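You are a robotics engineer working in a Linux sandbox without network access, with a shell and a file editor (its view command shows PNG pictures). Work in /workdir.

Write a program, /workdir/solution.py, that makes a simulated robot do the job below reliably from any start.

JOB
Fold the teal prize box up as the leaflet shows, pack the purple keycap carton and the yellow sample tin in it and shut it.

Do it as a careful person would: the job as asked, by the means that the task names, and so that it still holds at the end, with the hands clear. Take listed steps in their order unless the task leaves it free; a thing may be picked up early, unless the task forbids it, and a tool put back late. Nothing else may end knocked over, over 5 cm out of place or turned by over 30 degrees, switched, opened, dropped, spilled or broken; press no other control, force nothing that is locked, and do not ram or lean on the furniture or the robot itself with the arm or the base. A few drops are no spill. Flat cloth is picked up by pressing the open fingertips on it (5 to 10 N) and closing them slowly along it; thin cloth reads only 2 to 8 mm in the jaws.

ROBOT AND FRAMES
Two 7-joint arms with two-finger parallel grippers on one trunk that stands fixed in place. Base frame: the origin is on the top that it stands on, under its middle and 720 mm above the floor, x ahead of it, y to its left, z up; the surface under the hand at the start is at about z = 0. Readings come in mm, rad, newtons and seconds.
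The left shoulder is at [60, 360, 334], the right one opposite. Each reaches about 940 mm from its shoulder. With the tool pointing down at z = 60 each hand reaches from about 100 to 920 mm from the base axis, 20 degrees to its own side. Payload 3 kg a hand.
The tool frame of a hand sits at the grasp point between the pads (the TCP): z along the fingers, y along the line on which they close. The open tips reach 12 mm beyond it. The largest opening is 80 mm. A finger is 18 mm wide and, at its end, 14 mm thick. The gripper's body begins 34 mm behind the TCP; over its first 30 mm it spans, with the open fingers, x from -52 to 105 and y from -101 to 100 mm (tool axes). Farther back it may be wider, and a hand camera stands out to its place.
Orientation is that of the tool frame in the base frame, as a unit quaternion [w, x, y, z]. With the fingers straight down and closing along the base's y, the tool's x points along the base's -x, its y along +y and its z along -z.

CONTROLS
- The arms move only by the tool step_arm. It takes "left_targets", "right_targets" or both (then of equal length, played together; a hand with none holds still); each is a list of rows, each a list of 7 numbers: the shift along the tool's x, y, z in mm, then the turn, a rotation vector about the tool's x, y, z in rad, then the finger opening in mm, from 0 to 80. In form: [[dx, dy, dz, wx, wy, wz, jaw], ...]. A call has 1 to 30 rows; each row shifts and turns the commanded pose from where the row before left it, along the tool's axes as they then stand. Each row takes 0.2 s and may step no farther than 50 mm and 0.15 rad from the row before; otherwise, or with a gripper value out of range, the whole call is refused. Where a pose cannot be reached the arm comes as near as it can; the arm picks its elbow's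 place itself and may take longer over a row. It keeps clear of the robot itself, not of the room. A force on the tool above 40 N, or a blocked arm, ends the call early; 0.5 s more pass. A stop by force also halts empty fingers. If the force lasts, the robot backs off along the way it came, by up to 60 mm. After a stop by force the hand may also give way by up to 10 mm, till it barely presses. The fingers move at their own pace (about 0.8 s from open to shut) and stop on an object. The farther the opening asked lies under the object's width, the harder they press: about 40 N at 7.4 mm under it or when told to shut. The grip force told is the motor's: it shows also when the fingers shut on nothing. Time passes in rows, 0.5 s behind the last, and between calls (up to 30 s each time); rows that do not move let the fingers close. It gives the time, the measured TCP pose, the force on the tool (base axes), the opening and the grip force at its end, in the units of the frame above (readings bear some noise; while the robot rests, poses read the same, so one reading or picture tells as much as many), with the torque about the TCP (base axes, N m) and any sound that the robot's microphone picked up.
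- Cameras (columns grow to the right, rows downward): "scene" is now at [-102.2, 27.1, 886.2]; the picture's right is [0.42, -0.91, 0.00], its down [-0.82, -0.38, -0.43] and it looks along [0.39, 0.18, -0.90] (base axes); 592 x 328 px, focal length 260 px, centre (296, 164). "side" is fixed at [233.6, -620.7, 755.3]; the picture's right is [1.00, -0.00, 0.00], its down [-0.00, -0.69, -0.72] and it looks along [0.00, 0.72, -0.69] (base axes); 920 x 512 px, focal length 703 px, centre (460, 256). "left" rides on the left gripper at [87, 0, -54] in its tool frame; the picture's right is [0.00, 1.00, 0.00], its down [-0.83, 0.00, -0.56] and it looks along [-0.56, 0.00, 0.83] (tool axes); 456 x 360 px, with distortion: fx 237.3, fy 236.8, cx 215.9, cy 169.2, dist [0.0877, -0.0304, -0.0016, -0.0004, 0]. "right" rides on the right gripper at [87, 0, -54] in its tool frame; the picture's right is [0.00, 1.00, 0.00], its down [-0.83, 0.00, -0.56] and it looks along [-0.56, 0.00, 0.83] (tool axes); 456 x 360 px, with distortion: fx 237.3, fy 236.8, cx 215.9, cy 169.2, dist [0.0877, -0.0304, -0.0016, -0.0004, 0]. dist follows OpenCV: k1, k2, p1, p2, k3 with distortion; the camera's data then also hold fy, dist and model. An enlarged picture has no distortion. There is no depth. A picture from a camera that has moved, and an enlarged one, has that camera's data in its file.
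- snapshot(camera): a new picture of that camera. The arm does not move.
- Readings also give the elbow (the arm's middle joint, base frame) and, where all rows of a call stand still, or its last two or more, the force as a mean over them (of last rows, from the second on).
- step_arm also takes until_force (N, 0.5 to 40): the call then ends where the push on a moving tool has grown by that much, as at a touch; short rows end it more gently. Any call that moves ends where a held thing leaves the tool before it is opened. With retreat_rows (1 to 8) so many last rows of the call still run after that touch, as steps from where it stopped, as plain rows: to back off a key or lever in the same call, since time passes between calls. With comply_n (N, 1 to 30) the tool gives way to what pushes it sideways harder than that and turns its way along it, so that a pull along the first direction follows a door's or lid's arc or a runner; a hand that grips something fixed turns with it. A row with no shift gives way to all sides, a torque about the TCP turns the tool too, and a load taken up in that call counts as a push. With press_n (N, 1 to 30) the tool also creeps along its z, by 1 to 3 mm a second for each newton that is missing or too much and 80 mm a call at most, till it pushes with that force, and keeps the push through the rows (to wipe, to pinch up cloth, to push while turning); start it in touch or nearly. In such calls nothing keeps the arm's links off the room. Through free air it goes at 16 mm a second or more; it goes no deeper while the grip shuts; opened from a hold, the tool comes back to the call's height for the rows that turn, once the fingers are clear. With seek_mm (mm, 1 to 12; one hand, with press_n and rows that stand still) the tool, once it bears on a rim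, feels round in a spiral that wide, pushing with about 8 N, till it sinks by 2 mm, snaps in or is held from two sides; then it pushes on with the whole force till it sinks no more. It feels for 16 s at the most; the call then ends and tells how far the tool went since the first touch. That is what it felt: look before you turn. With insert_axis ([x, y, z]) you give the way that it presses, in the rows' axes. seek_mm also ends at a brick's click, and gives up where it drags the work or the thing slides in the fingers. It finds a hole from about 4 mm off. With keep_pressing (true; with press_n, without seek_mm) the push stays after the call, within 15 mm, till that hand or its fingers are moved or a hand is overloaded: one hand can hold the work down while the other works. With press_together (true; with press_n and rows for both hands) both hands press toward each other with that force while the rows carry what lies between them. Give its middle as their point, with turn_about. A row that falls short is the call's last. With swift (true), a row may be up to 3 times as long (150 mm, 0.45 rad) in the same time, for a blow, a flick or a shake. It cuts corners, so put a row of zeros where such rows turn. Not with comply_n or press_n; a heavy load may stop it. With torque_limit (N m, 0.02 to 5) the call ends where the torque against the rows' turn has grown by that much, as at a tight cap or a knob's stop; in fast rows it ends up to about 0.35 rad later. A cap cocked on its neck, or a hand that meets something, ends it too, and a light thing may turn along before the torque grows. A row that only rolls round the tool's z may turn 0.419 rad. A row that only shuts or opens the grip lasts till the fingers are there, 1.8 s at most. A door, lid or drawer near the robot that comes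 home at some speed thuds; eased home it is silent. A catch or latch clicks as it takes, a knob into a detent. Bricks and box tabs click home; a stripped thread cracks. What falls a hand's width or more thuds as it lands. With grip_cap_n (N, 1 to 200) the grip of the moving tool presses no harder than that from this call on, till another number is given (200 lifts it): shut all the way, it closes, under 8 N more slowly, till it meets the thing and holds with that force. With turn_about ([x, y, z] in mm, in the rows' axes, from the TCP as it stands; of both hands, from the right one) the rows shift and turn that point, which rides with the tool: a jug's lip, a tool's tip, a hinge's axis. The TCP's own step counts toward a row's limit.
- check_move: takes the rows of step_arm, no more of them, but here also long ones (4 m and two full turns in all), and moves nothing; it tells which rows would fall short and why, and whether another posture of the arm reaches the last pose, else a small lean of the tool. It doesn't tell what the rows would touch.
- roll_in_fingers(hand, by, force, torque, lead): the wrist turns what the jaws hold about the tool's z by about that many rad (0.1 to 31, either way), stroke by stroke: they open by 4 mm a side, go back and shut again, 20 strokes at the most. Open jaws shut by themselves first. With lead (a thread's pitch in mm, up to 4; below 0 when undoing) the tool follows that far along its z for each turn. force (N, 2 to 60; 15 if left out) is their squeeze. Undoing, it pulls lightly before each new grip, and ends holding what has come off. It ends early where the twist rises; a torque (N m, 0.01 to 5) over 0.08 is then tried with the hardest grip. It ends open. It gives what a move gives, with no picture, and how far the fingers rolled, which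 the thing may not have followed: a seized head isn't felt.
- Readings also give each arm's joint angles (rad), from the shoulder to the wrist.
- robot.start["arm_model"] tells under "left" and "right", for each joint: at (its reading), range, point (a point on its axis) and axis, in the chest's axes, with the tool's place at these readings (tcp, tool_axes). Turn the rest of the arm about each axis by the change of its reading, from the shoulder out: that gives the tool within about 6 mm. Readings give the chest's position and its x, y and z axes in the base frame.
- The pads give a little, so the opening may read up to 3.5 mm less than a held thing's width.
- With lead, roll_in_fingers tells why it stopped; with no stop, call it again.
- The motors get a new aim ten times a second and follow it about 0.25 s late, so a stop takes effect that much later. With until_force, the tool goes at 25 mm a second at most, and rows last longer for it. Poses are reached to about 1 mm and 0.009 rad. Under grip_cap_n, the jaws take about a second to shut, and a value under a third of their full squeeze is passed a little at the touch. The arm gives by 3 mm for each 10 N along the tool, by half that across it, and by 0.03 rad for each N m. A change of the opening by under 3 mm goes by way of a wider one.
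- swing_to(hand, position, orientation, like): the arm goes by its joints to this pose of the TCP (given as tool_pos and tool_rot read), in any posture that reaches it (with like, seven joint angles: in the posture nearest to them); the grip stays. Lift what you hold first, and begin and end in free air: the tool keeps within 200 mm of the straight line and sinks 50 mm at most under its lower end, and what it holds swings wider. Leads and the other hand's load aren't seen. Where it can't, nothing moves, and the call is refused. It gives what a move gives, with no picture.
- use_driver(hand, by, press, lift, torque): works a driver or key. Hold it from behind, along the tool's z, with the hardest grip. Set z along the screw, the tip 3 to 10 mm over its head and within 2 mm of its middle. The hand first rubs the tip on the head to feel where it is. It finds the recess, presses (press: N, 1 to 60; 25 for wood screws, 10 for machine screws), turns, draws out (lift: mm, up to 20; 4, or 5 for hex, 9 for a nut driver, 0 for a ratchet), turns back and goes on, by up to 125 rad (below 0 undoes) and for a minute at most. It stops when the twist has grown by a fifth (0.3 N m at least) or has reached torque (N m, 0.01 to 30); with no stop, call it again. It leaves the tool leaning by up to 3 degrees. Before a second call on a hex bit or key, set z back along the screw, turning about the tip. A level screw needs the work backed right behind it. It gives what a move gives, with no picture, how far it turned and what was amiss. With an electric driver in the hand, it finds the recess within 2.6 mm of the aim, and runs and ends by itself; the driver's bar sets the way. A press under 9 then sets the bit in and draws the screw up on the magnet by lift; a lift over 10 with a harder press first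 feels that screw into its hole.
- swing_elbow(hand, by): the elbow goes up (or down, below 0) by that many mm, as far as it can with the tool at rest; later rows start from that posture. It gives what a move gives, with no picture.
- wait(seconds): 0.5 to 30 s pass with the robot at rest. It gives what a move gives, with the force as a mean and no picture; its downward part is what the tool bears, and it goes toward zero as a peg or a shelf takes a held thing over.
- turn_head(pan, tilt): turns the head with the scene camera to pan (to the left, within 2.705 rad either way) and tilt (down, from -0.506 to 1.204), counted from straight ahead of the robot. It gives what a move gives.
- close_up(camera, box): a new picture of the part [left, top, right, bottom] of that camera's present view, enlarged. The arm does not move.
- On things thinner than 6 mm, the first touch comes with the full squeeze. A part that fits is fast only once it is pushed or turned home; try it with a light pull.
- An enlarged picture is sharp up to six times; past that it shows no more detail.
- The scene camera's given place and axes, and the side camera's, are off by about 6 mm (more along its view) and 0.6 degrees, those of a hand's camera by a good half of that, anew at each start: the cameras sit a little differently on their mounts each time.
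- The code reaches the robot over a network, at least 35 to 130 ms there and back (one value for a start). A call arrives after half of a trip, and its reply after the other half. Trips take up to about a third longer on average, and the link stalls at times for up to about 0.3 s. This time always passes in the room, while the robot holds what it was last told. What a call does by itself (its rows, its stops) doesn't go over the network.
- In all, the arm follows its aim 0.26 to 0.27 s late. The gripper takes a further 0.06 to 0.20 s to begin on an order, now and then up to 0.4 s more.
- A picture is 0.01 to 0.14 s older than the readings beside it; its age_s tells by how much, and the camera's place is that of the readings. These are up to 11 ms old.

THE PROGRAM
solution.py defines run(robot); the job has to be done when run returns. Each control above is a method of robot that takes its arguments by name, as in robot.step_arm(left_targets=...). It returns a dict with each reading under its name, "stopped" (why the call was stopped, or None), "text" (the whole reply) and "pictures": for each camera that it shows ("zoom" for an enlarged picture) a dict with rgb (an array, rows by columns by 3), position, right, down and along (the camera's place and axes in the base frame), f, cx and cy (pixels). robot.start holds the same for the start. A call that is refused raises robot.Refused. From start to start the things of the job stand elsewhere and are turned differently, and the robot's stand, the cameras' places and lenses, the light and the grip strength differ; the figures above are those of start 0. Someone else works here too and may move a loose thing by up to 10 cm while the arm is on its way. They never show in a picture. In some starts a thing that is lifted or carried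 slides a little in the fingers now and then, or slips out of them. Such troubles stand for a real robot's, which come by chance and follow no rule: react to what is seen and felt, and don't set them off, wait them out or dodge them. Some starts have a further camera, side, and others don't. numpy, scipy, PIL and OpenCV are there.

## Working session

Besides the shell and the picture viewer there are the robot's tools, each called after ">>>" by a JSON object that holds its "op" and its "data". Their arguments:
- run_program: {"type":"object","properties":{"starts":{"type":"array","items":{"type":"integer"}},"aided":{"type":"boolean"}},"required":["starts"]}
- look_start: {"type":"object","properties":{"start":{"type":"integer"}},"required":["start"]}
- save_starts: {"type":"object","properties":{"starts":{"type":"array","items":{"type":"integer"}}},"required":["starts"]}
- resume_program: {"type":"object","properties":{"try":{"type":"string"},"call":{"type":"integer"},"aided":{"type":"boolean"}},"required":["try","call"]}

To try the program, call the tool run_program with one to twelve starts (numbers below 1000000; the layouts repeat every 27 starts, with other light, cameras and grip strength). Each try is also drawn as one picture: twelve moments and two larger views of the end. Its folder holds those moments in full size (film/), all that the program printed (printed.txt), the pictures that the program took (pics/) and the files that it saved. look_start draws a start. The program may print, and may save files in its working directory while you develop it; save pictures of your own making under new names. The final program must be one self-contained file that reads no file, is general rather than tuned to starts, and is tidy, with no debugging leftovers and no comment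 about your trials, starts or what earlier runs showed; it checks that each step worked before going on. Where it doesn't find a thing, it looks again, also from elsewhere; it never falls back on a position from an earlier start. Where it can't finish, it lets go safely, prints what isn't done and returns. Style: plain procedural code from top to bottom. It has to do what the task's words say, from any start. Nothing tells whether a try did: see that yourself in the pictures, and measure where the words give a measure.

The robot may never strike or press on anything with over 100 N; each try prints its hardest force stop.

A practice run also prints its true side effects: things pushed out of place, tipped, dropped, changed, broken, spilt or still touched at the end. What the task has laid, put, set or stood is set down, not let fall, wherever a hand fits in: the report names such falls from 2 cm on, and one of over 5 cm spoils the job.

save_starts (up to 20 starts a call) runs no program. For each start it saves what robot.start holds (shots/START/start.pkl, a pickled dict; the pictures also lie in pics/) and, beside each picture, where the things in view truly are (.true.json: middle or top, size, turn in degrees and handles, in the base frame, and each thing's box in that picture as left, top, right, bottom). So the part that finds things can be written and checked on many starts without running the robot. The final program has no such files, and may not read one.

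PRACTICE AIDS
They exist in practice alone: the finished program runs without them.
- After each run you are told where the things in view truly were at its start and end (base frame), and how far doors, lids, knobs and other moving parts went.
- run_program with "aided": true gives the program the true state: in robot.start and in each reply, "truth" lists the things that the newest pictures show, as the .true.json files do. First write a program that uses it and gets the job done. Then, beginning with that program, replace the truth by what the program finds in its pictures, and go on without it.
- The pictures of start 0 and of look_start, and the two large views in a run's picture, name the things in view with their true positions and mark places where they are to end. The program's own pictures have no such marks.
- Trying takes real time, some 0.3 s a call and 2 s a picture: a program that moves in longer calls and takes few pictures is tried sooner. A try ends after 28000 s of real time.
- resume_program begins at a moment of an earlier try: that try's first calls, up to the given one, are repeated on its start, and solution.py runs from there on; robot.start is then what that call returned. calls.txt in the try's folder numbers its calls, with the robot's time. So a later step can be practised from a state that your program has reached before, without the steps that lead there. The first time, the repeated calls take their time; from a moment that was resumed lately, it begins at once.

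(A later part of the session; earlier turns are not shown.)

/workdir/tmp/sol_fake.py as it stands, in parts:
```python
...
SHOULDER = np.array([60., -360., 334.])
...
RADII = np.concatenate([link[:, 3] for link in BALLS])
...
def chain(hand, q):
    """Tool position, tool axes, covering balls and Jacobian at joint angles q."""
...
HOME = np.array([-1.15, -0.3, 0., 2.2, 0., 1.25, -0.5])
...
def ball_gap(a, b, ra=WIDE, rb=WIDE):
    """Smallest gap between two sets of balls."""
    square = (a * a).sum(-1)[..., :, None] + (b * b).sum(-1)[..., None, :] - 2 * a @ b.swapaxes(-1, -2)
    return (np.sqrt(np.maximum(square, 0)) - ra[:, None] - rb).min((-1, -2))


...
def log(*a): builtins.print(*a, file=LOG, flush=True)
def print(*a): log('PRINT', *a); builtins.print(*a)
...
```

```bash
cd /workdir && cat > tmp/t24.py <<'E'
exec(open('/workdir/tmp/draw.py').read())
import glob,re
acc=[];ref=[]
for f in glob.glob('/workdir/runs/0[456]*/full.txt'):
    for m in re.finditer(r'(left|right)_joint angles: (\[.*?\])',open(f).read()): acc.append(tuple(np.round(eval(m[2]),2)))
for f in glob.glob('/workdir/runs/0*/log.txt'):
    for m in re.finditer(r'REFUSED swing (left|right) (\[.*?\])',open(f).read()): ref.append(tuple(eval(m[2])))
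acc=np.array(sorted(set(acc))); ref=np.array(sorted(set(ref))); print(len(acc),len(ref))
def feat(q):
    p,R,b,j=chain('right',q)
    own=ball_gap(b[...,:5,:],b[...,15:,:],RADII[:5],RADII[15:]); own2=ball_gap(b[...,:2,:],b[...,10:,:],RADII[:2],RADII[10:])
    ped=(np.hypot(b[...,10:,0]-60,b[...,10:,1]+360)-RADII[10:]+1000*(b[...,10:,2]>334)).min(-1)
    return np.stack([own,own2,ped,1000*np.linalg.svd(j)[1][...,-1],b[...,7,2],np.linalg.norm(b[...,15,:]-SHOULDER,axis=-1)],-1)
np.set_printoptions(precision=2)
for q,f in zip(ref,feat(ref)): print(q,f.round())
F=feat(acc); print('min',F.min(0))
for k in (0,1,2,3,5):
    i=F[:,k].argsort()[:2]; print(k,*[f'{acc[j]} {F[j].round()}' for j in i],sep='\n  ')
i=np.abs(acc[:,4]).argsort()[-5:]; print(acc[i]); i=np.nonzero((acc[:,3]>2.7)&(np.abs(acc[:,4])>.8))[0]; print(acc[i][::8])
print(chain('right',HOME)[0], chain('right',HOME)[2][:,1].min())
E
python3 tmp/t24.py
```

```text
3005 19
[-1.58  0.84  1.57  2.87 -1.34  0.87 -0.54] [ 20.  86. 147. 106. 586. 198.]
[-1.53  1.12  1.52  2.82 -1.33  1.14 -3.22] [ 35. 102. 164. 143. 517. 214.]
[-1.47  0.84  1.55  2.85 -1.33  0.87 -0.28] [ 26.  93. 153. 108. 585. 205.]
[-1.47  0.84  1.56  2.85 -1.33  0.87 -3.43] [ 26.  93. 154. 109. 585. 205.]
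[-1.46  0.84  1.53  2.82 -1.32  0.88 -3.47] [ 35. 103. 164. 112. 583. 215.]
[-1.44  1.09  1.51  2.85 -1.34  1.06 -2.87] [ 26.  93. 154. 134. 524. 204.]
[-1.44  1.09  1.52  2.85 -1.34  1.06 -2.87] [ 26.  93. 154. 134. 525. 204.]
[-1.43  1.1   1.52  2.85 -1.34  1.07 -2.88] [ 26.  93. 154. 135. 523. 204.]
[-1.43  1.2   1.45  2.85 -1.34  1.02 -0.98] [ 26.  93. 140. 140. 490. 204.]
[-1.37  0.84  1.54  2.82 -1.33  0.87 -2.88] [ 35. 102. 163. 112. 584. 214.]
[ 1.46 -0.84 -1.59  2.84 -1.33  0.87  0.03] [ 29.  12. 157. 110. 585. 208.]
[ 1.52 -0.84 -1.59  2.85 -1.33  0.87 -0.25] [ 26.   9. 154. 108. 585. 205.]
[ 1.81  0.63 -0.66  1.93  0.55  0.89  1.53] [369. 277. 486. 174. 531. 574.]
[ 1.83  0.43 -0.64  2.16  0.55  0.74  0.78] [330. 253. 454. 174. 580. 518.]
[ 1.84  0.26 -0.72  2.34  0.38  0.75  0.97] [275. 221. 394. 143. 614. 461.]
[ 1.84  0.39 -0.72  2.18  0.41  0.8   0.98] [321. 247. 440. 162. 589. 506.]
[ 1.92 -0.29 -1.06  2.43 -0.45  1.02 -0.58] [219. 187. 359. 111. 662. 381.]
[ 2.   -0.47 -1.07  2.2  -0.51  1.1  -0.62] [ 280.  233. 1138.  133.  655.  442.]
[ 2.19  0.35 -0.95  2.29  0.37  0.8   1.15] [278. 221. 404. 125. 599. 474.]
min [ 32.09  21.05 136.31  35.05 384.17 188.12]
0
  [-0.15 -1.18  0.74  2.91 -1.23  1.25 -0.58] [  32.   75. 1087.  151.  476.  188.]
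  [-1.55  1.57  1.51  2.82 -1.63  1.55 -2.94] [ 33.  99. 146. 177. 384. 212.]
1
  [ 1.29 -0.93 -1.58  2.88 -0.93  1.13 -2.1 ] [ 35.  21. 192. 120. 566. 211.]
  [ 1.72 -0.52 -1.97  2.89 -0.76  0.66 -2.29] [ 40.  27. 158.  73. 618. 218.]
2
  [-1.2   1.04  1.27  2.83 -1.7   0.99 -1.32] [ 36.  96. 136. 134. 518. 209.]
  [-1.2   1.04  1.27  2.83 -1.7   0.98 -1.32] [ 36.  96. 136. 134. 518. 209.]
3
  [ 1.46  0.18 -1.64  2.7   0.1   1.   -0.72] [141. 132. 244.  35. 636. 338.]
  [ 2.47 -0.16 -1.78  2.61  0.43  0.35 -1.46] [169. 156. 359.  39. 652. 386.]
5
  [-0.15 -1.18  0.74  2.91 -1.23  1.25 -0.58] [  32.   75. 1087.  151.  476.  188.]
  [-1.18  0.75  1.22  2.83 -1.62  0.7  -1.67] [ 36.  95. 138. 101. 581. 209.]
[[-1.1   1.05  1.26  2.77 -1.68  0.98 -1.57]
 [-1.11  1.05  1.26  2.77 -1.68  0.98 -1.57]
 [-1.2   1.04  1.27  2.83 -1.7   0.99 -1.32]
 [-1.2   1.04  1.27  2.83 -1.7   0.98 -1.32]
 [ 1.66  0.37 -0.32  2.46 -1.82  1.06 -0.3 ]]
[[-1.79  0.96  1.52  2.77 -1.01  1.29  0.74]
 [-1.59  0.58  1.75  2.72 -1.25  1.36 -1.  ]
 [-1.5   0.82  1.54  2.82 -1.32  0.86 -2.98]
 [-1.42 -0.48  1.89  2.79  1.07  0.59 -2.11]
 [-1.29  0.72  1.48  2.74 -1.06  0.82 -3.56]
 [-1.21 -0.61  1.91  2.83  1.32  0.67 -0.63]
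 [-1.21  0.82  1.22  2.75 -1.52  0.76 -0.21]
 [-1.18  0.75  1.22  2.83 -1.62  0.69 -1.67]
 [-1.1   1.05  1.26  2.77 -1.68  0.98 -1.57]
 [-0.56  0.53  1.44  2.72 -1.25  0.62  0.1 ]
 [-0.27 -0.23  0.28  2.71  0.92  0.8   0.59]
 [-0.06  0.22  0.37  2.76  1.54  0.42  0.34]
 [ 0.18  0.54 -1.2   2.9   1.16  0.54 -1.18]
 [ 0.51  0.54 -1.57  2.95  0.97  0.64 -1.06]
 [ 0.98  0.86 -1.2   2.85  1.57  1.31 -0.16]
 [ 1.33  0.87 -1.69  2.93  1.29  1.44  0.01]
 [ 1.67 -0.59 -1.43  2.77 -0.98  0.73 -1.16]
 [ 1.86 -0.57 -2.14  2.86 -0.85  0.62 -2.24]]
[ 248.61 -781.46  406.46] -839.2505738970951
```

```bash
cd /workdir; ls; wc -l src/*; cat mk.sh; cat s.sh; cat d.sh; cat fk.sh
```

```text
__pycache__
arm.py
d.sh
exp.py
fake.py
feas.py
feas1.py
fk.sh
geo.py
k2.py
kin.py
l.sh
last.sh
lg.sh
lib0.py
maps.py
mk.sh
mont.py
ov.py
pics
pr.py
pr2.py
prim.py
runs
s.sh
shots
solution.py
src
start0
t.py
tmp
vis.py
  131 src/a_kin.py
   69 src/b_box.py
  115 src/c_move.py
  224 src/d2_see.py
  202 src/d3_room.py
  231 src/d_plan.py
   57 src/dbg.py
  327 src/e_steps.py
  391 src/f_do.py
  162 src/g_run.py
   23 src/truth_room.py
   85 src/x_common.py
   29 src/x_exp.py
 2046 total
#!/bin/sh
cd /workdir/src; cat a_kin.py b_box.py c_move.py d_plan.py d2_see.py d3_room.py e_steps.py f_do.py g_run.py dbg.py $1 > ../solution.py; python3 -m py_compile ../solution.py
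#!/bin/sh
# summary of a run folder
grep -E "^(LOOK|PRIZE|PLAN|PLACE|SLIDE|NOROUTE|PRINT|  REFUSED)|FORCE40|passed its limit|out of reach|click" runs/$1/log.txt | sed -E "s/ \{'(holder|worker)'.*//; s/array//g; s/  */ /g; s/np.float64//g" | cut -c1-${2:-200}
#!/bin/sh
# d.sh run t0 t1 : detail between sim times
awk -v a=$2 -v b=$3 '{ if (match($1,/^t[0-9]+$/)) t=substr($1,2)+0; if (t>=a && t<=b) print }' runs/$1/log.txt | grep -v "swing dq 0.0" | sed -E 's/the force on the tool passed its limit.*/FORCE40/; s/STOP row ([0-9]+) .*(changed by|line|push).*/TOUCH \1/; s/array//g; s/  */ /g; s/\((left|right) hand\): //' | cut -c1-${4:-180}
#!/bin/sh
export OMP_NUM_THREADS=1 OPENBLAS_NUM_THREADS=1
echo "$@" | tr ' ' '\n' | xargs -P2 -n1 python3 /workdir/fake.py 2>&1
```

```bash
cd /workdir; cat src/a_kin.py src/b_box.py
```

```text
import re

import cv2
import numpy as np
from scipy import ndimage, sparse
from scipy.sparse import csgraph
from scipy.spatial.transform import Rotation

# Lengths are in mm. Folding angles and leans are in degrees, all other angles in radians.

UP = np.array([0., 0., 1.])
HANDS = ('left', 'right')
OTHER = {'left': 'right', 'right': 'left'}
state = {}


class Trouble(Exception):
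    """A step did not work."""


def turned(axis, degrees):
    return Rotation.from_rotvec(np.radians(degrees) * np.asarray(axis, float)).as_matrix()


def wrapped(angle):
    return (angle + np.pi) % (2 * np.pi) - np.pi


# ---------------------------------------------------------------- the arms

MIRROR = {'right': np.array([1., 1., 1.]), 'left': np.array([1., -1., 1.])}
SHOULDER = np.array([60., -360., 334.])
LOW = np.array([-2.862, -1.728, -2.862, 0.105, -2.862, -0.576, -3.648])
HIGH = np.array([2.862, 1.728, 2.862, 3.037, 2.862, 3.124, 2.077])
LINKS = np.array([[0, 0, 0], [0, 0, 0], [82.5, 0, 316], [-82.5, 0, 384], [0, 0, 0], [-88, 0, 107], [0, 0, 100.]])
BALLS = [np.array(link, float) for link in (
    [(0, -70, 0, 62), (0, -15, 0, 62)],
    [(0, 70, 0, 62), (0, 0, 105, 60), (0, 0, 170, 60)],
    [(0, 0, 230, 60), (40, 25, 280, 56), (82, 55, 316, 56)],
    [(0, -55, 0, 56), (-45, -20, 50, 58), (-82, 0, 105, 58)],
    [(0, 0, -220, 57), (0, 35, -165, 48), (0, 70, -110, 40), (0, 82, -58, 40), (0, 80, 0, 50), (0, 30, 0, 50)],
    [(0, -8, 0, 48), (-45, 0, 0, 48), (-86, 0, -36, 47), (-88, 0, 20, 47)],
    [(0, 0, -38, 48), (0, 0, 5, 46), (0, -72, 38, 35), (0, -28, 38, 35), (0, 28, 38, 35), (0, 72, 38, 35),
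     (86, 0, 40, 25), (55, 0, 12, 24), (-35, 0, 38, 23), (0, -20, 82, 20), (0, 20, 82, 20), (0, 0, 100, 14)])]
RADII = np.concatenate([link[:, 3] for link in BALLS])
FIRST_FREE, FIRST_WRIST, FIRST_HAND = 5, 15, 21
WIDE = RADII + 7 * (np.arange(len(RADII)) <= FIRST_HAND)
TIP = 12.2
PAD = np.array([8.6, 14.5])
BODY = np.array([[[-24, -101, -100], [24, 101, -34]], [[-52, -20, -80], [-24, 20, -44]],
                 [[75, -24, -90], [105, 24, -45]], [[24, -20, -110], [75, 20, -70]]], float)


def spin(R, angle, about_z):
    c, s = np.cos(angle)[..., None], np.sin(angle)[..., None]
    x, y, z = R[..., 0], R[..., 1], R[..., 2]
    axes = [c * x + s * y, c * y - s * x, z] if about_z else [c * x - s * z, y, c * z + s * x]
    return np.stack(np.broadcast_arrays(*axes), -1)


def chain(hand, q):
    """Tool position, tool axes, covering balls and Jacobian at joint angles q."""
    m = MIRROR[hand]
    R = np.broadcast_to(np.eye(3), q.shape[:-1] + (3, 3))
    p = np.broadcast_to(SHOULDER, q.shape[:-1] + (3,))
    pivots, axes, balls = [], [], []
    for i in range(7):
        pivots.append(p)
        axes.append(R[..., 1 if i % 2 else 2])
        R = spin(R, q[..., i], i % 2 == 0)
        balls.append(p[..., None, :] + BALLS[i][:, :3] @ R.swapaxes(-1, -2))
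        p = p + R @ LINKS[i]
    axes = np.stack(axes, -2) * m
    lever = (p[..., None, :] - np.stack(pivots, -2)) * m / 1000
    jacobian = np.concatenate([np.cross(axes, lever), axes], -1).swapaxes(-1, -2) * m[1]
    return p * m, R * m * m[:, None], np.concatenate(balls, -2) * m, jacobian


def posture(hand, p, R, twist):
    """Joint angles for a tool pose; twist swings the forearm out of the plane through the shoulder."""
    m = MIRROR[hand]
    R = R * m * m[:, None]
    d = p * m - 207 * R[..., 2] - SHOULDER
    q7 = np.arctan2((d * R[..., 1]).sum(-1), -(d * R[..., 0]).sum(-1)) + twist
    q7 = wrapped(q7 + np.pi / 4) - np.pi / 4
    R6 = spin(R, -q7, True)
    w = np.einsum('...i,...ij->...j', d + 88 * R6[..., 0], R6)
    bend = ((w * w).sum(-1) - 326.59 ** 2 - 392.76 ** 2) / (2 * 326.59 * 392.76)
    q4 = 0.467 + np.arccos(np.clip(bend, -1, 1))
    wx = 82.5 * np.cos(q4) - 316 * np.sin(q4) - 82.5
    wz = 82.5 * np.sin(q4) + 316 * np.cos(q4) + 384
    q5 = np.arcsin(np.clip(-w[..., 1] / wx, -1, 1))
    q6 = (np.arctan2(np.cos(q5) * wx, wz) - np.arctan2(w[..., 0], w[..., 2]) + 2) % (2 * np.pi) - 2
    R3 = spin(spin(spin(R6, -q6, False), -q5, True), -q4, False)
    both = [np.stack([np.arctan2(s * R3[..., 1, 2], s * R3[..., 0, 2]), s * np.arccos(np.clip(R3[..., 2, 2], -1, 1)),
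                      np.arctan2(s * R3[..., 2, 1], -s * R3[..., 2, 0]), q4, q5, q6, q7], -1) for s in (1, -1)]
    wound = [np.abs(q[..., [0, 2]]).max(-1) for q in both]
    q = np.where((wound[0] <= wound[1])[..., None], *both)
    return np.where(((np.abs(bend) < 0.97) & (np.abs(q5) < 1.4))[..., None], q, 9.)


def slack(q):
    """How far the joints are from their ends, as a rough distance at the tool."""
    return 250 * np.minimum(q - LOW, HIGH - q).min(-1)


def follow(hand, q, p, R):
    """Joint angles that the arm takes when it steps from q to a nearby tool pose."""
    for _ in range(3):
        p0, R0, _, jacobian = chain(hand, q)
        E = R @ R0.swapaxes(-1, -2)
        turn = np.stack([E[..., 2, 1] - E[..., 1, 2], E[..., 0, 2] - E[..., 2, 0], E[..., 1, 0] - E[..., 0, 1]], -1) / 2
        error = np.concatenate([(p - p0) / 1000, turn], -1)[..., None]
        back = jacobian.swapaxes(-1, -2)
        q = q + (back @ np.linalg.solve(jacobian @ back + 1e-4 * np.eye(6), error))[..., 0]
    return q


def tool(camera_side, lean=(0, 0, 0)):
    """Fingers down, camera toward camera_side, wrist leaning toward lean by its length in degrees."""
    x = np.asarray(camera_side, float)
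    return turned(np.cross(UP, lean), 1) @ np.column_stack([x, np.cross(-UP, x), -UP])


def tip_at(point, R, jaw=0., toward=None):
    """Tool position that puts the fingertips' lowest part at point, with their middle or their leading edge."""
    corners = np.array([[x * PAD[0], y * (PAD[1] + jaw / 2), TIP] for x in (-1, 1) for y in (-1, 1)]) @ R.T
    offset = np.append(corners.mean(0)[:2], corners[:, 2].min())
    if toward is not None:
        offset = offset + toward * ((corners - offset) @ toward).max()
    return point - offset


# ---------------------------------------------------------------- the box
# Box axes: u across, v toward the lid, from the middle of the floor. A pose is x, y and the direction of u.

def whole(half):
    return half + [(-u, v) for u, v in half[::-1]]


def panel(parent, outward, crease, outline):
    outline = np.array([(u, v, 0.) for u, v in outline])
    outward = np.array([*outward, 0.])
    rim = [np.linspace(a, b, int(np.linalg.norm(b - a) / 14) + 2)[:-1] for a, b in zip(outline, np.roll(outline, -1, 0))]
    along = np.cross(outward, UP)
    middle = ((outline @ along).max() + (outline @ along).min()) / 2
    return {'parent': parent, 'out': outward, 'axis': along, 'hinge': outward * crease + along * middle + 1.5 * UP,
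            'reach': (outline @ outward).max() - crease, 'outline': outline + 1.5 * UP,
            'rim': np.concatenate(rim) + 1.5 * UP}


PANELS = {
    'floor': panel(None, (0, 1), 0, whole([(89.5, -76.5), (89.5, 76.5)])),
    'front wall': panel('floor', (0, -1), 76.5, whole([(89, -129.5), (89, -76.5)])),
    'wall top': panel('front wall', (0, -1), 129.5, whole([(86, -136.3), (86, -129.5)])),
    'inner wall': panel('wall top', (0, -1), 136.3, whole([(83, -185), (86, -136.3)])),
    'back wall': panel('floor', (0, 1), 76.5, whole([(89, 76.5), (89, 129.6)])),
    'lid': panel('back wall', (0, 1), 129.6, whole([(85, 129.6), (85, 272.7)])),
    'lid flap': panel('lid', (0, 1), 272.7, whole([(80, 272.7), (68, 316)]))}
for sign, word in ((1, 'right'), (-1, 'left')):
    PANELS[word + ' side'] = panel('floor', (sign, 0), 89.5, [
        (sign * u, v) for u, v in ((89.5, -73), (142.5, -73), (142.5, 73), (89.5, 73))])
    PANELS[word + ' lid wing'] = panel('lid', (sign, 0), 85, [
        (sign * u, v) for u, v in ((85, 135), (100, 143), (117, 161), (128.5, 185), (128.5, 247), (85, 264))])
    for end, place in ((-1, ' front ear'), (1, ' back ear')):
        PANELS[word + place] = panel(word + ' side', (0, end), 73, [
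            (sign * u, end * v) for u, v in ((92, 73), (139.5, 73), (139.5, 112), (130, 131.5), (92, 131.5))])


def panel_frames(bends):
    """For each panel, the turn and shift that take it from the flat sheet to its place under these folding angles."""
    frames = {'floor': (np.eye(3), np.zeros(3))}
    for name, part in PANELS.items():
        if part['parent']:
            R, t = frames[part['parent']]
            F = turned(part['axis'], bends.get(name, 0.))
            frames[name] = R @ F, t + R @ (part['hinge'] - F @ part['hinge'])
    return frames


def rim_points(bends, without=()):
    return np.concatenate([PANELS[name]['rim'] @ R.T + t for name, (R, t) in panel_frames(bends).items()
                           if name not in without])


def pose_axes(pose):
    pose = np.asarray(pose)
    return spin(np.broadcast_to(np.eye(3), pose.shape[:-1] + (3, 3)), pose[..., 2], True)


def placed(pose, points):
    """Points in box axes, put into the base frame for one pose or for many."""
    pose = np.asarray(pose)
    moved = np.reshape(points, (-1, 3)) @ pose_axes(pose).swapaxes(-1, -2) + (pose * [1, 1, 0])[..., None, :]
    return moved.reshape(pose.shape[:-1] + np.shape(points))


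def on_box(p, R):
    """A tool pose in box axes, put into the base frame."""
    return placed(state['pose'], p), pose_axes(state['pose']) @ R
```

```bash
cd /workdir; cat src/c_move.py
```

```text
# ---------------------------------------------------------------- moving

def note(reply):
    state['reply'] = reply
    state['clicks'] += 'click' in reply['text']
    return reply


def reading(hand, name):
    return np.array(state['reply'][hand + '_' + name], float)


def tool_pose(hand):
    return reading(hand, 'tool_pos'), Rotation.from_quat(np.roll(reading(hand, 'tool_rot'), -1)).as_matrix()


def aim(hand):
    return state['aim'][hand]


def stepped(poses, step, turn):
    """Fill in a list of tool poses so that no step is longer than given."""
    path = [poses[0]]
    for (p0, R0), (p1, R1) in zip(poses, poses[1:]):
        twist = Rotation.from_matrix(R0.T @ R1).as_rotvec()
        count = int(max(np.linalg.norm(p1 - p0) / step, np.linalg.norm(twist) / turn) + 0.999) or 1
        path += [(p0 + (p1 - p0) * k, R0 @ Rotation.from_rotvec(twist * k).as_matrix())
                 for k in np.arange(1, count + 1) / count]
    return path


def move(hand, way, jaw=None, step=40., turn=0.13, **manner):
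    """Move through positions or poses (position, axes). Returns True if a touch ended the move; fails on other stops."""
    poses = [aim(hand)]
    for goal in way:
        poses.append(goal if isinstance(goal, tuple) else (goal, poses[-1][1]))
    path = stepped(poses, step, turn)
    if jaw is not None:
        state['jaw'][hand] = float(jaw)
    while len(path) > 1:
        part = path[:31]
        rows = [[*(R0.T @ (p1 - p0)).tolist(), *Rotation.from_matrix(R0.T @ R1).as_rotvec().tolist(), state['jaw'][hand]]
                for (p0, R0), (p1, R1) in zip(part, part[1:])]
        reply = note(state['robot'].step_arm(**{hand + '_targets': rows}, **manner))
        why = str(reply['stopped'] or '')
        row = int((re.findall(r'row (\d+)', why) or [len(rows)])[0])
        seen = state['aim'][hand] = tool_pose(hand)
        if 'left the tool' in why:
            path = stepped([seen] + (path[row + 1:] or path[-1:]), step, turn)
        elif 'until_force' in manner and 'line' in why:
            (p0, R), (p1, _) = part[row - 1:row + 1]
            line = (p1 - p0) / max(np.linalg.norm(p1 - p0), 1e-6)
            state['aim'][hand] = p0 + line * ((seen[0] - p0) @ line), R
            trace_move(hand, aim(hand)[0], reply)  #D
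            return True
        elif why or 'out of reach' in reply['text']:
            trace_move(hand, seen[0], reply)  #D
            raise Trouble('the %s hand was stopped or fell short' % hand)
        else:
            p, R = part[-1]
            state['aim'][hand] = np.append(p[:2], seen[0][2]) if 'press_n' in manner else p, R
            path = path[30:]
        trace_move(hand, aim(hand)[0], reply)  #D
    return False


def stay(hand, rows, **manner):
    move(hand, [aim(hand)[0]] * rows, **manner)


def settle(hand):
    """In free air the hand is where it was told to be; take that up again if the count has drifted."""
    p, R = tool_pose(hand)
    if np.linalg.norm(p - aim(hand)[0]) > 1.6:
        state['aim'][hand] = p, aim(hand)[1]


def lower(hand, p, R, jaw=None):
    """Come down onto a pose from above, slowing down toward the end."""
    move(hand, [(p + 32 * UP, R), p + 20 * UP], jaw)
    settle(hand)
    move(hand, [p + 10 * UP, p + 3 * UP, p])


def rise(hand, height=None):
    """Lift the hand straight up. The first step is long enough to take any pressure off at once."""
    p = aim(hand)[0]
    top = np.append(p[:2], max(HOVER if height is None else height, p[2] + 30))
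    move(hand, [p + 25 * UP, top])
    settle(hand)
    if aim(hand)[0][2] < top[2] - 4:
        move(hand, [top])


def swing(hand, q):
    """Go to a posture by the joints. Returns False if the robot refuses."""
    robot = state['robot']
    p, R = chain(hand, q)[:2]
    try:
        reply = note(robot.swing_to(hand=hand, position=p.tolist(), like=q.tolist(),
                                    orientation=np.roll(Rotation.from_matrix(R).as_quat(), 1).tolist()))
    except robot.Refused as why:  #D
        log('  REFUSED swing', hand, q.round(2).tolist(), joints(OTHER[hand]).tolist(), why)  #D
        return False  #D
    except robot.Refused:
        return False
    state['aim'][hand] = p, R
    state['passed'][hand].append(q)
    trace_swing(hand, q, reply)  #D
    if reply['stopped'] or np.linalg.norm(tool_pose(hand)[0] - p) > 6:
        state['aim'][hand] = tool_pose(hand)
        raise Trouble('the %s arm did not get to its place' % hand)
    return True
```

```bash
cd /workdir; cat src/d_plan.py
```

```text
# ---------------------------------------------------------------- planning

CELL = 10.
CORNER = np.array([-400., -900., 0.])
SHAPE = (135, 181, 75)
CELLS = CORNER + CELL * np.stack(np.meshgrid(*map(np.arange, SHAPE[:2]), 0, indexing='ij'), -1)[:, :, 0]
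GRID = [np.arange(40., 561, 20), np.arange(-440., 501, 20), np.radians(np.arange(-180., 180, 10))]
POSES = np.stack(np.meshgrid(*GRID, indexing='ij'), -1)
HOVER = 105.
TWISTS = np.array([0., 0.35, -0.35, 0.7, -0.7, 0.87, -0.87, 1.05, -1.05])
ROOMY = 22.
HOME = np.array([-1.15, -0.3, 0., 2.2, 0., 1.25, -0.5])


def lookup(field, points):
    index = (points - CORNER)[..., :field.ndim] / CELL
    return ndimage.map_coordinates(field, np.moveaxis(index, -1, 0), order=1, mode='nearest')


def least_over_grid(field, points):
    """For each pose of the grid, the least value of a map under these points of the box."""
    fine = ndimage.zoom(field, [(2 * n - 1) / n for n in field.shape], order=1)
    rows, columns = (np.round((GRID[i] - CORNER[i]) * 2 / CELL).astype(int) for i in (0, 1))
    least = np.empty(POSES.shape[:3])
    for i, yaw in enumerate(GRID[2]):
        shift = np.round(placed([0, 0, yaw], points) * 2 / CELL).astype(int)
        least[..., i] = fine[np.clip(rows[:, None, None] + shift[:, 0], 0, fine.shape[0] - 1),
                             np.clip(columns[:, None] + shift[:, 1], 0, fine.shape[1] - 1)].min(-1)
    return least


def map_room(heights, table):
    """Turn a map of the things' heights and of the table top into distances, with the robot's stand added."""
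    z = CELL * np.arange(SHAPE[2])
    x, y = CELLS[..., 0, None], CELLS[..., 1, None]
    pole = np.hypot(x + 0.2 * np.maximum(z - 130, 0), y) < np.where(z <= 130, 44, 28)
    feet = np.hypot(x - np.clip(x, -20, 60), np.abs(y) - 360)
    shoulders = np.sqrt((x - SHOULDER[0]) ** 2 + (np.abs(y) + SHOULDER[1]) ** 2 + (z - SHOULDER[2]) ** 2) < 100
    solid = ((z < heights[..., None]) & (heights[..., None] > 0)) | pole | shoulders | (feet < np.where(z < 180, 105, 78)) & (z < 280)
    state['space'] = (CELL * ndimage.distance_transform_edt(~solid) - CELL / 2).astype('f4')
    state['stand'] = signed_distance(((np.hypot(x, y) < 56) | (feet < 78))[..., 0])
    state['ground'] = signed_distance(heights > 0)
    state['table'] = -signed_distance(table)


def signed_distance(inside):
    return CELL * np.where(inside, 0.5 - ndimage.distance_transform_edt(inside), ndimage.distance_transform_edt(~inside) - 0.5)


def ball_gap(a, b, ra=WIDE, rb=WIDE):
    """Smallest gap between two sets of balls."""
    square = (a * a).sum(-1)[..., :, None] + (b * b).sum(-1)[..., None, :] - 2 * a @ b.swapaxes(-1, -2)
    return (np.sqrt(np.maximum(square, 0)) - ra[:, None] - rb).min((-1, -2))


def freedom(hand, q, by_joints=False):
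    """The room that an arm has toward its joints' ends, singular postures, the things around and itself, and its balls."""
    balls, jacobian = chain(hand, q)[2:]
    room = slack(q)
    if not by_joints:
        strain = np.trace(np.linalg.inv(jacobian @ jacobian.swapaxes(-1, -2) + 1e-6 * np.eye(6)), axis1=-1, axis2=-2)
        room = np.minimum(room, 350 * (strain ** -0.5 - 0.025))
    around = (lookup(state['space'], balls[..., FIRST_FREE:, :]) - RADII[FIRST_FREE:]).min(-1)
    above = (balls[..., FIRST_FREE:FIRST_WRIST + 6, 2] - RADII[FIRST_FREE:FIRST_WRIST + 6]).min(-1) - 55
    own = ball_gap(balls[..., :FIRST_FREE, :], balls[..., FIRST_WRIST:, :], RADII[:FIRST_FREE], RADII[FIRST_WRIST:])
    return np.min([room, around, above, own], 0), balls


def body_gap(p, R, points, jaw=None):
    """Gap between the gripper's body and points or the table, in the same axes. With jaw, the fingers count for points that stand up."""
    local = (points - p) @ R
    outside = np.maximum(BODY[:, 0] - local[:, None], local[:, None] - BODY[:, 1]).max(-1).min()
    if jaw is not None:
        beside = np.abs(local[points[:, 2] > 12] - [0, 0, -11]) - [PAD[0] + 3, jaw / 2 + PAD[1] + 3, 23]
        outside = min(outside, beside.max(-1).min(initial=99))
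    return min(outside, p[2] + np.minimum(BODY[:, 0] * R[2], BODY[:, 1] * R[2]).sum(-1).min())


def ways(hand, options, poses, keep):
    """For each box pose, the best few postures in which an arm can go through the key poses of one of the options."""
    p = placed(poses, np.array([[key[0] for key in option['keys']] for option in options]))
    R = pose_axes(poses)[:, None, None] @ np.array([[key[1] for key in option['keys']] for option in options])
    hand_balls = p[..., None, :] + (BALLS[6][:, :3] - LINKS[6]) @ R.swapaxes(-1, -2)
    near = (lookup(state['space'], hand_balls) - BALLS[6][:, 3]).min((-1, -2))
    on_table = lookup(state['table'], placed(poses, np.array([option['spot'] for option in options])))
    which, choice = np.nonzero((near > 0) & (on_table > 25))
    q = posture(hand, p[which, choice][:, None], R[which, choice][:, None], TWISTS[:, None])
    fair = (slack(q).min(-1) > 8) & (np.abs(np.diff(q[..., [4, 5, 6]], axis=-2)).max((-1, -2), initial=0) < 1.2)
    pair, twist = np.nonzero(fair & (np.cumsum(fair, 1) <= (9 if len(poses) == 1 else 3)))
    q, which, choice = q[pair, twist], which[pair], choice[pair]
    p, R, room = p[which, choice], R[which, choice], np.full(len(q), 99.)
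    for k in range(1, q.shape[1] if len(poses) == 1 and len(q) else 0):
        q[:, k], turn = q[:, k - 1], Rotation.from_matrix(R[:, k] @ R[:, k - 1].swapaxes(1, 2)).as_rotvec()
        for part in (0.25, 0.5, 0.75, 1):
            goal = p[:, k - 1] + part * (p[:, k] - p[:, k - 1])
            q[:, k] = follow(hand, q[:, k], goal, Rotation.from_rotvec(part * turn).as_matrix() @ R[:, k - 1])
            room = np.minimum(room, freedom(hand, q[:, k])[0])
    at_keys, balls = freedom(hand, q)
    room = np.minimum(room, at_keys.min(-1))
    liking = np.array([option.get('cost', 0.) for option in options])[choice] + 3 * np.abs(TWISTS[twist])
    liking += 25 * (np.clip(q[:, 0, 0] - 1.55, 0, None) + np.clip(-0.6 - q[:, 0, 1], 0, None))
    order = np.lexsort((liking - np.minimum(room, ROOMY), which))
    best = {}
    for i in order[room[order] > 0]:
        if len(best.setdefault(which[i], [])) < keep:
            best[which[i]].append(i)
    return {n: {'room': room[i], 'cost': liking[i], 'q': q[i], 'balls': balls[i], 'choice': choice[i]} for n, i in best.items()}


def assignments(step, poses):
    """For each box pose, the best way to share a step between the arms: a score and each role's hand, option and posture."""
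    results = [(-99., None)] * len(poses)
    keep = 80 if len(poses) == 1 else 16
    for worker in step.get('hands', HANDS):
        working = ways(worker, step['worker'], poses, keep // 2)
        open_poses = sorted(working)
        if not open_poses:
            continue
        if 'holder' not in step:
            for n, work in working.items():
                room = np.minimum(work['room'], ball_gap(work['balls'], chain(OTHER[worker], HOME)[2]).min(-1))
                score = np.where(room > 7, np.minimum(room, ROOMY) - 0.5 * work['cost'], -99)
                w = score.argmax()
                if score[w] > results[n][0]:
                    results[n] = score[w], {'worker': dict(step['worker'][work['choice'][w]], hand=worker, q=work['q'][w])}
            continue
        holding = ways(OTHER[worker], step['holder'], poses[open_poses], keep)
        for i, held in holding.items():
            n = open_poses[i]
            work = working[n]
            a, b = held['balls'][:, None], work['balls'][None]
            gaps = np.minimum(ball_gap(a[:, :, -1:], b).min(-1), ball_gap(a[:, :, 0], b[:, :, 0]))
            room = np.minimum(np.minimum(held['room'][:, None], work['room']), gaps)
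            score = np.where(room > 7, np.minimum(room, ROOMY) - 0.5 * (held['cost'][:, None] + work['cost']), -99)
            h, w = np.unravel_index(score.argmax(), score.shape)
            if score[h, w] > results[n][0]:
                results[n] = score[h, w], {
                    'holder': dict(step['holder'][held['choice'][h]], hand=OTHER[worker], q=held['q'][h]),
                    'worker': dict(step['worker'][work['choice'][w]], hand=worker, q=work['q'][w])}
    return results


def joints(hand):
    return reading(hand, 'joint angles')


def find_route(hand, start, goal, other):
    """Postures that take an arm from start to goal, clear of the things, the box and the other arm's posture; or None.

    Routes grow from both ends toward random postures until two of them meet.
    """
    case = hand, start, goal, other  #D
    other = chain(OTHER[hand], other)[2]
    if ball_gap(chain(hand, goal)[2], other) < 2:
        return None
    box = rim_points(state['bends'])
    box = np.vstack([placed(state['pose'], box[box[:, 2] > 70][::2]), -999 * UP])
    random, ends = state['random'], np.array([start, goal])

    def room_of(q):
        room, balls = freedom(hand, q, by_joints=True)
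        return np.min([room, ball_gap(balls, other), (balls[..., 2] - RADII).min(-1) - 62,
                       ball_gap(balls, box, RADII, np.full(len(box), 8.))], 0)

    def advance(a, b):
        q = np.linspace(a, b, int(np.abs(b - a).max() / 0.09) + 6, axis=1)
        wanted = np.minimum((room_of(ends) - 3 + 60 * np.abs(q[..., None, :] - ends).max(-1)).min(-1), 25) - attempt / 3
        count = np.cumprod(room_of(q) > wanted, 1).sum(1)
        return q[np.arange(len(q)), np.maximum(count - 2, 0) + (count == q.shape[1])], count == q.shape[1]

    def apart(a, b):
        return np.linalg.norm((a - b) * [1.5, 1.5, 1, 1, 0.5, 0.5, 0.3], axis=-1)

    trees, targets = ([[start]], [[goal]]), ends.mean(0)[None]
    for attempt in range(36):
        met = np.ones(len(targets), bool)
        for tree in trees:
            tips = np.array([route[-1] for route in tree])
            nearest = apart(targets[:, None], tips).argmin(1)
            reached, arrived = advance(tips[nearest], targets)
            tree += [tree[i] + [q] for i, q in zip(nearest, reached)]
            met &= arrived
        routes = [np.array(trees[0][i] + trees[1][i][-2::-1]) for i in np.nonzero(met)[0] - len(targets)]
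        if routes:
            route = min(routes, key=lambda route: apart(route[1:], route[:-1]).sum())
            kept = [0]
            while kept[-1] < len(route) - 1:
                ahead = route[kept[-1] + 1:]
                kept.append(kept[-1] + 1 + np.nonzero(advance(np.tile(route[kept[-1]], (len(ahead), 1)), ahead)[1])[0].max(initial=0))
            return route[kept]
        p, R = chain(hand, ends)[:2]
        lifted = follow(hand, np.tile(ends, (6, 1, 1)), p + random.uniform([-30, -30, 0], [30, 30, 150], (6, 2, 3)), R)
        mixed = random.dirichlet([1, 1, 0.2 + attempt / 10], 24) @ np.vstack([lifted[0], HOME])
        grown = np.array([tree[i][-1] for tree in trees for i in random.integers(len(tree), size=8)])
        targets = np.vstack([*lifted, *state['passed'][hand][-6:], mixed + random.normal(0, 0.1 * min(attempt, 6), (24, 7)),
                             grown + random.normal(0, 0.15, (16, 7))])
        targets = np.clip(targets, LOW + 0.1, HIGH - 0.1)
    trace_route(case)  #D
    return None


def travel(goals):
    """Take the arms by their joints to these postures, one after the other; if need be, one first makes way for the other."""
    for attempt in range(4):
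        now = {hand: joints(hand) for hand in HANDS}
        moves = [(hand, q) for hand, q in goals.items() if np.abs(q - now[hand]).max() > 0.02][::(-1) ** attempt]
        orders = [moves, moves[::-1]][:len(moves) or 1] + [
            [(hand, HOME), (OTHER[hand], goals.get(OTHER[hand], now[OTHER[hand]])), (hand, goals.get(hand, now[hand]))]
            for hand in HANDS]
        for order in orders:
            postures, routes = dict(now), []
            for hand, q in order:
                route = find_route(hand, postures[hand], q, postures[OTHER[hand]])
                if route is None:
                    break
                postures[hand] = q
                routes.append((hand, route))
            else:
                break
        else:
            break
        if all(swing(hand, q) for hand, route in routes for q0, q1 in zip(route, route[1:]) if np.abs(q1 - q0).max() > 0.02
               for q in np.linspace(q0, q1, int(np.abs(q1 - q0).max() / 1.4) + 2)[1:]):
            return
    raise Trouble('the arms have no free way')


def park():
    travel({hand: HOME for hand in sorted(HANDS, key=lambda hand: np.abs(joints(hand) - HOME)[:2].sum())})
```

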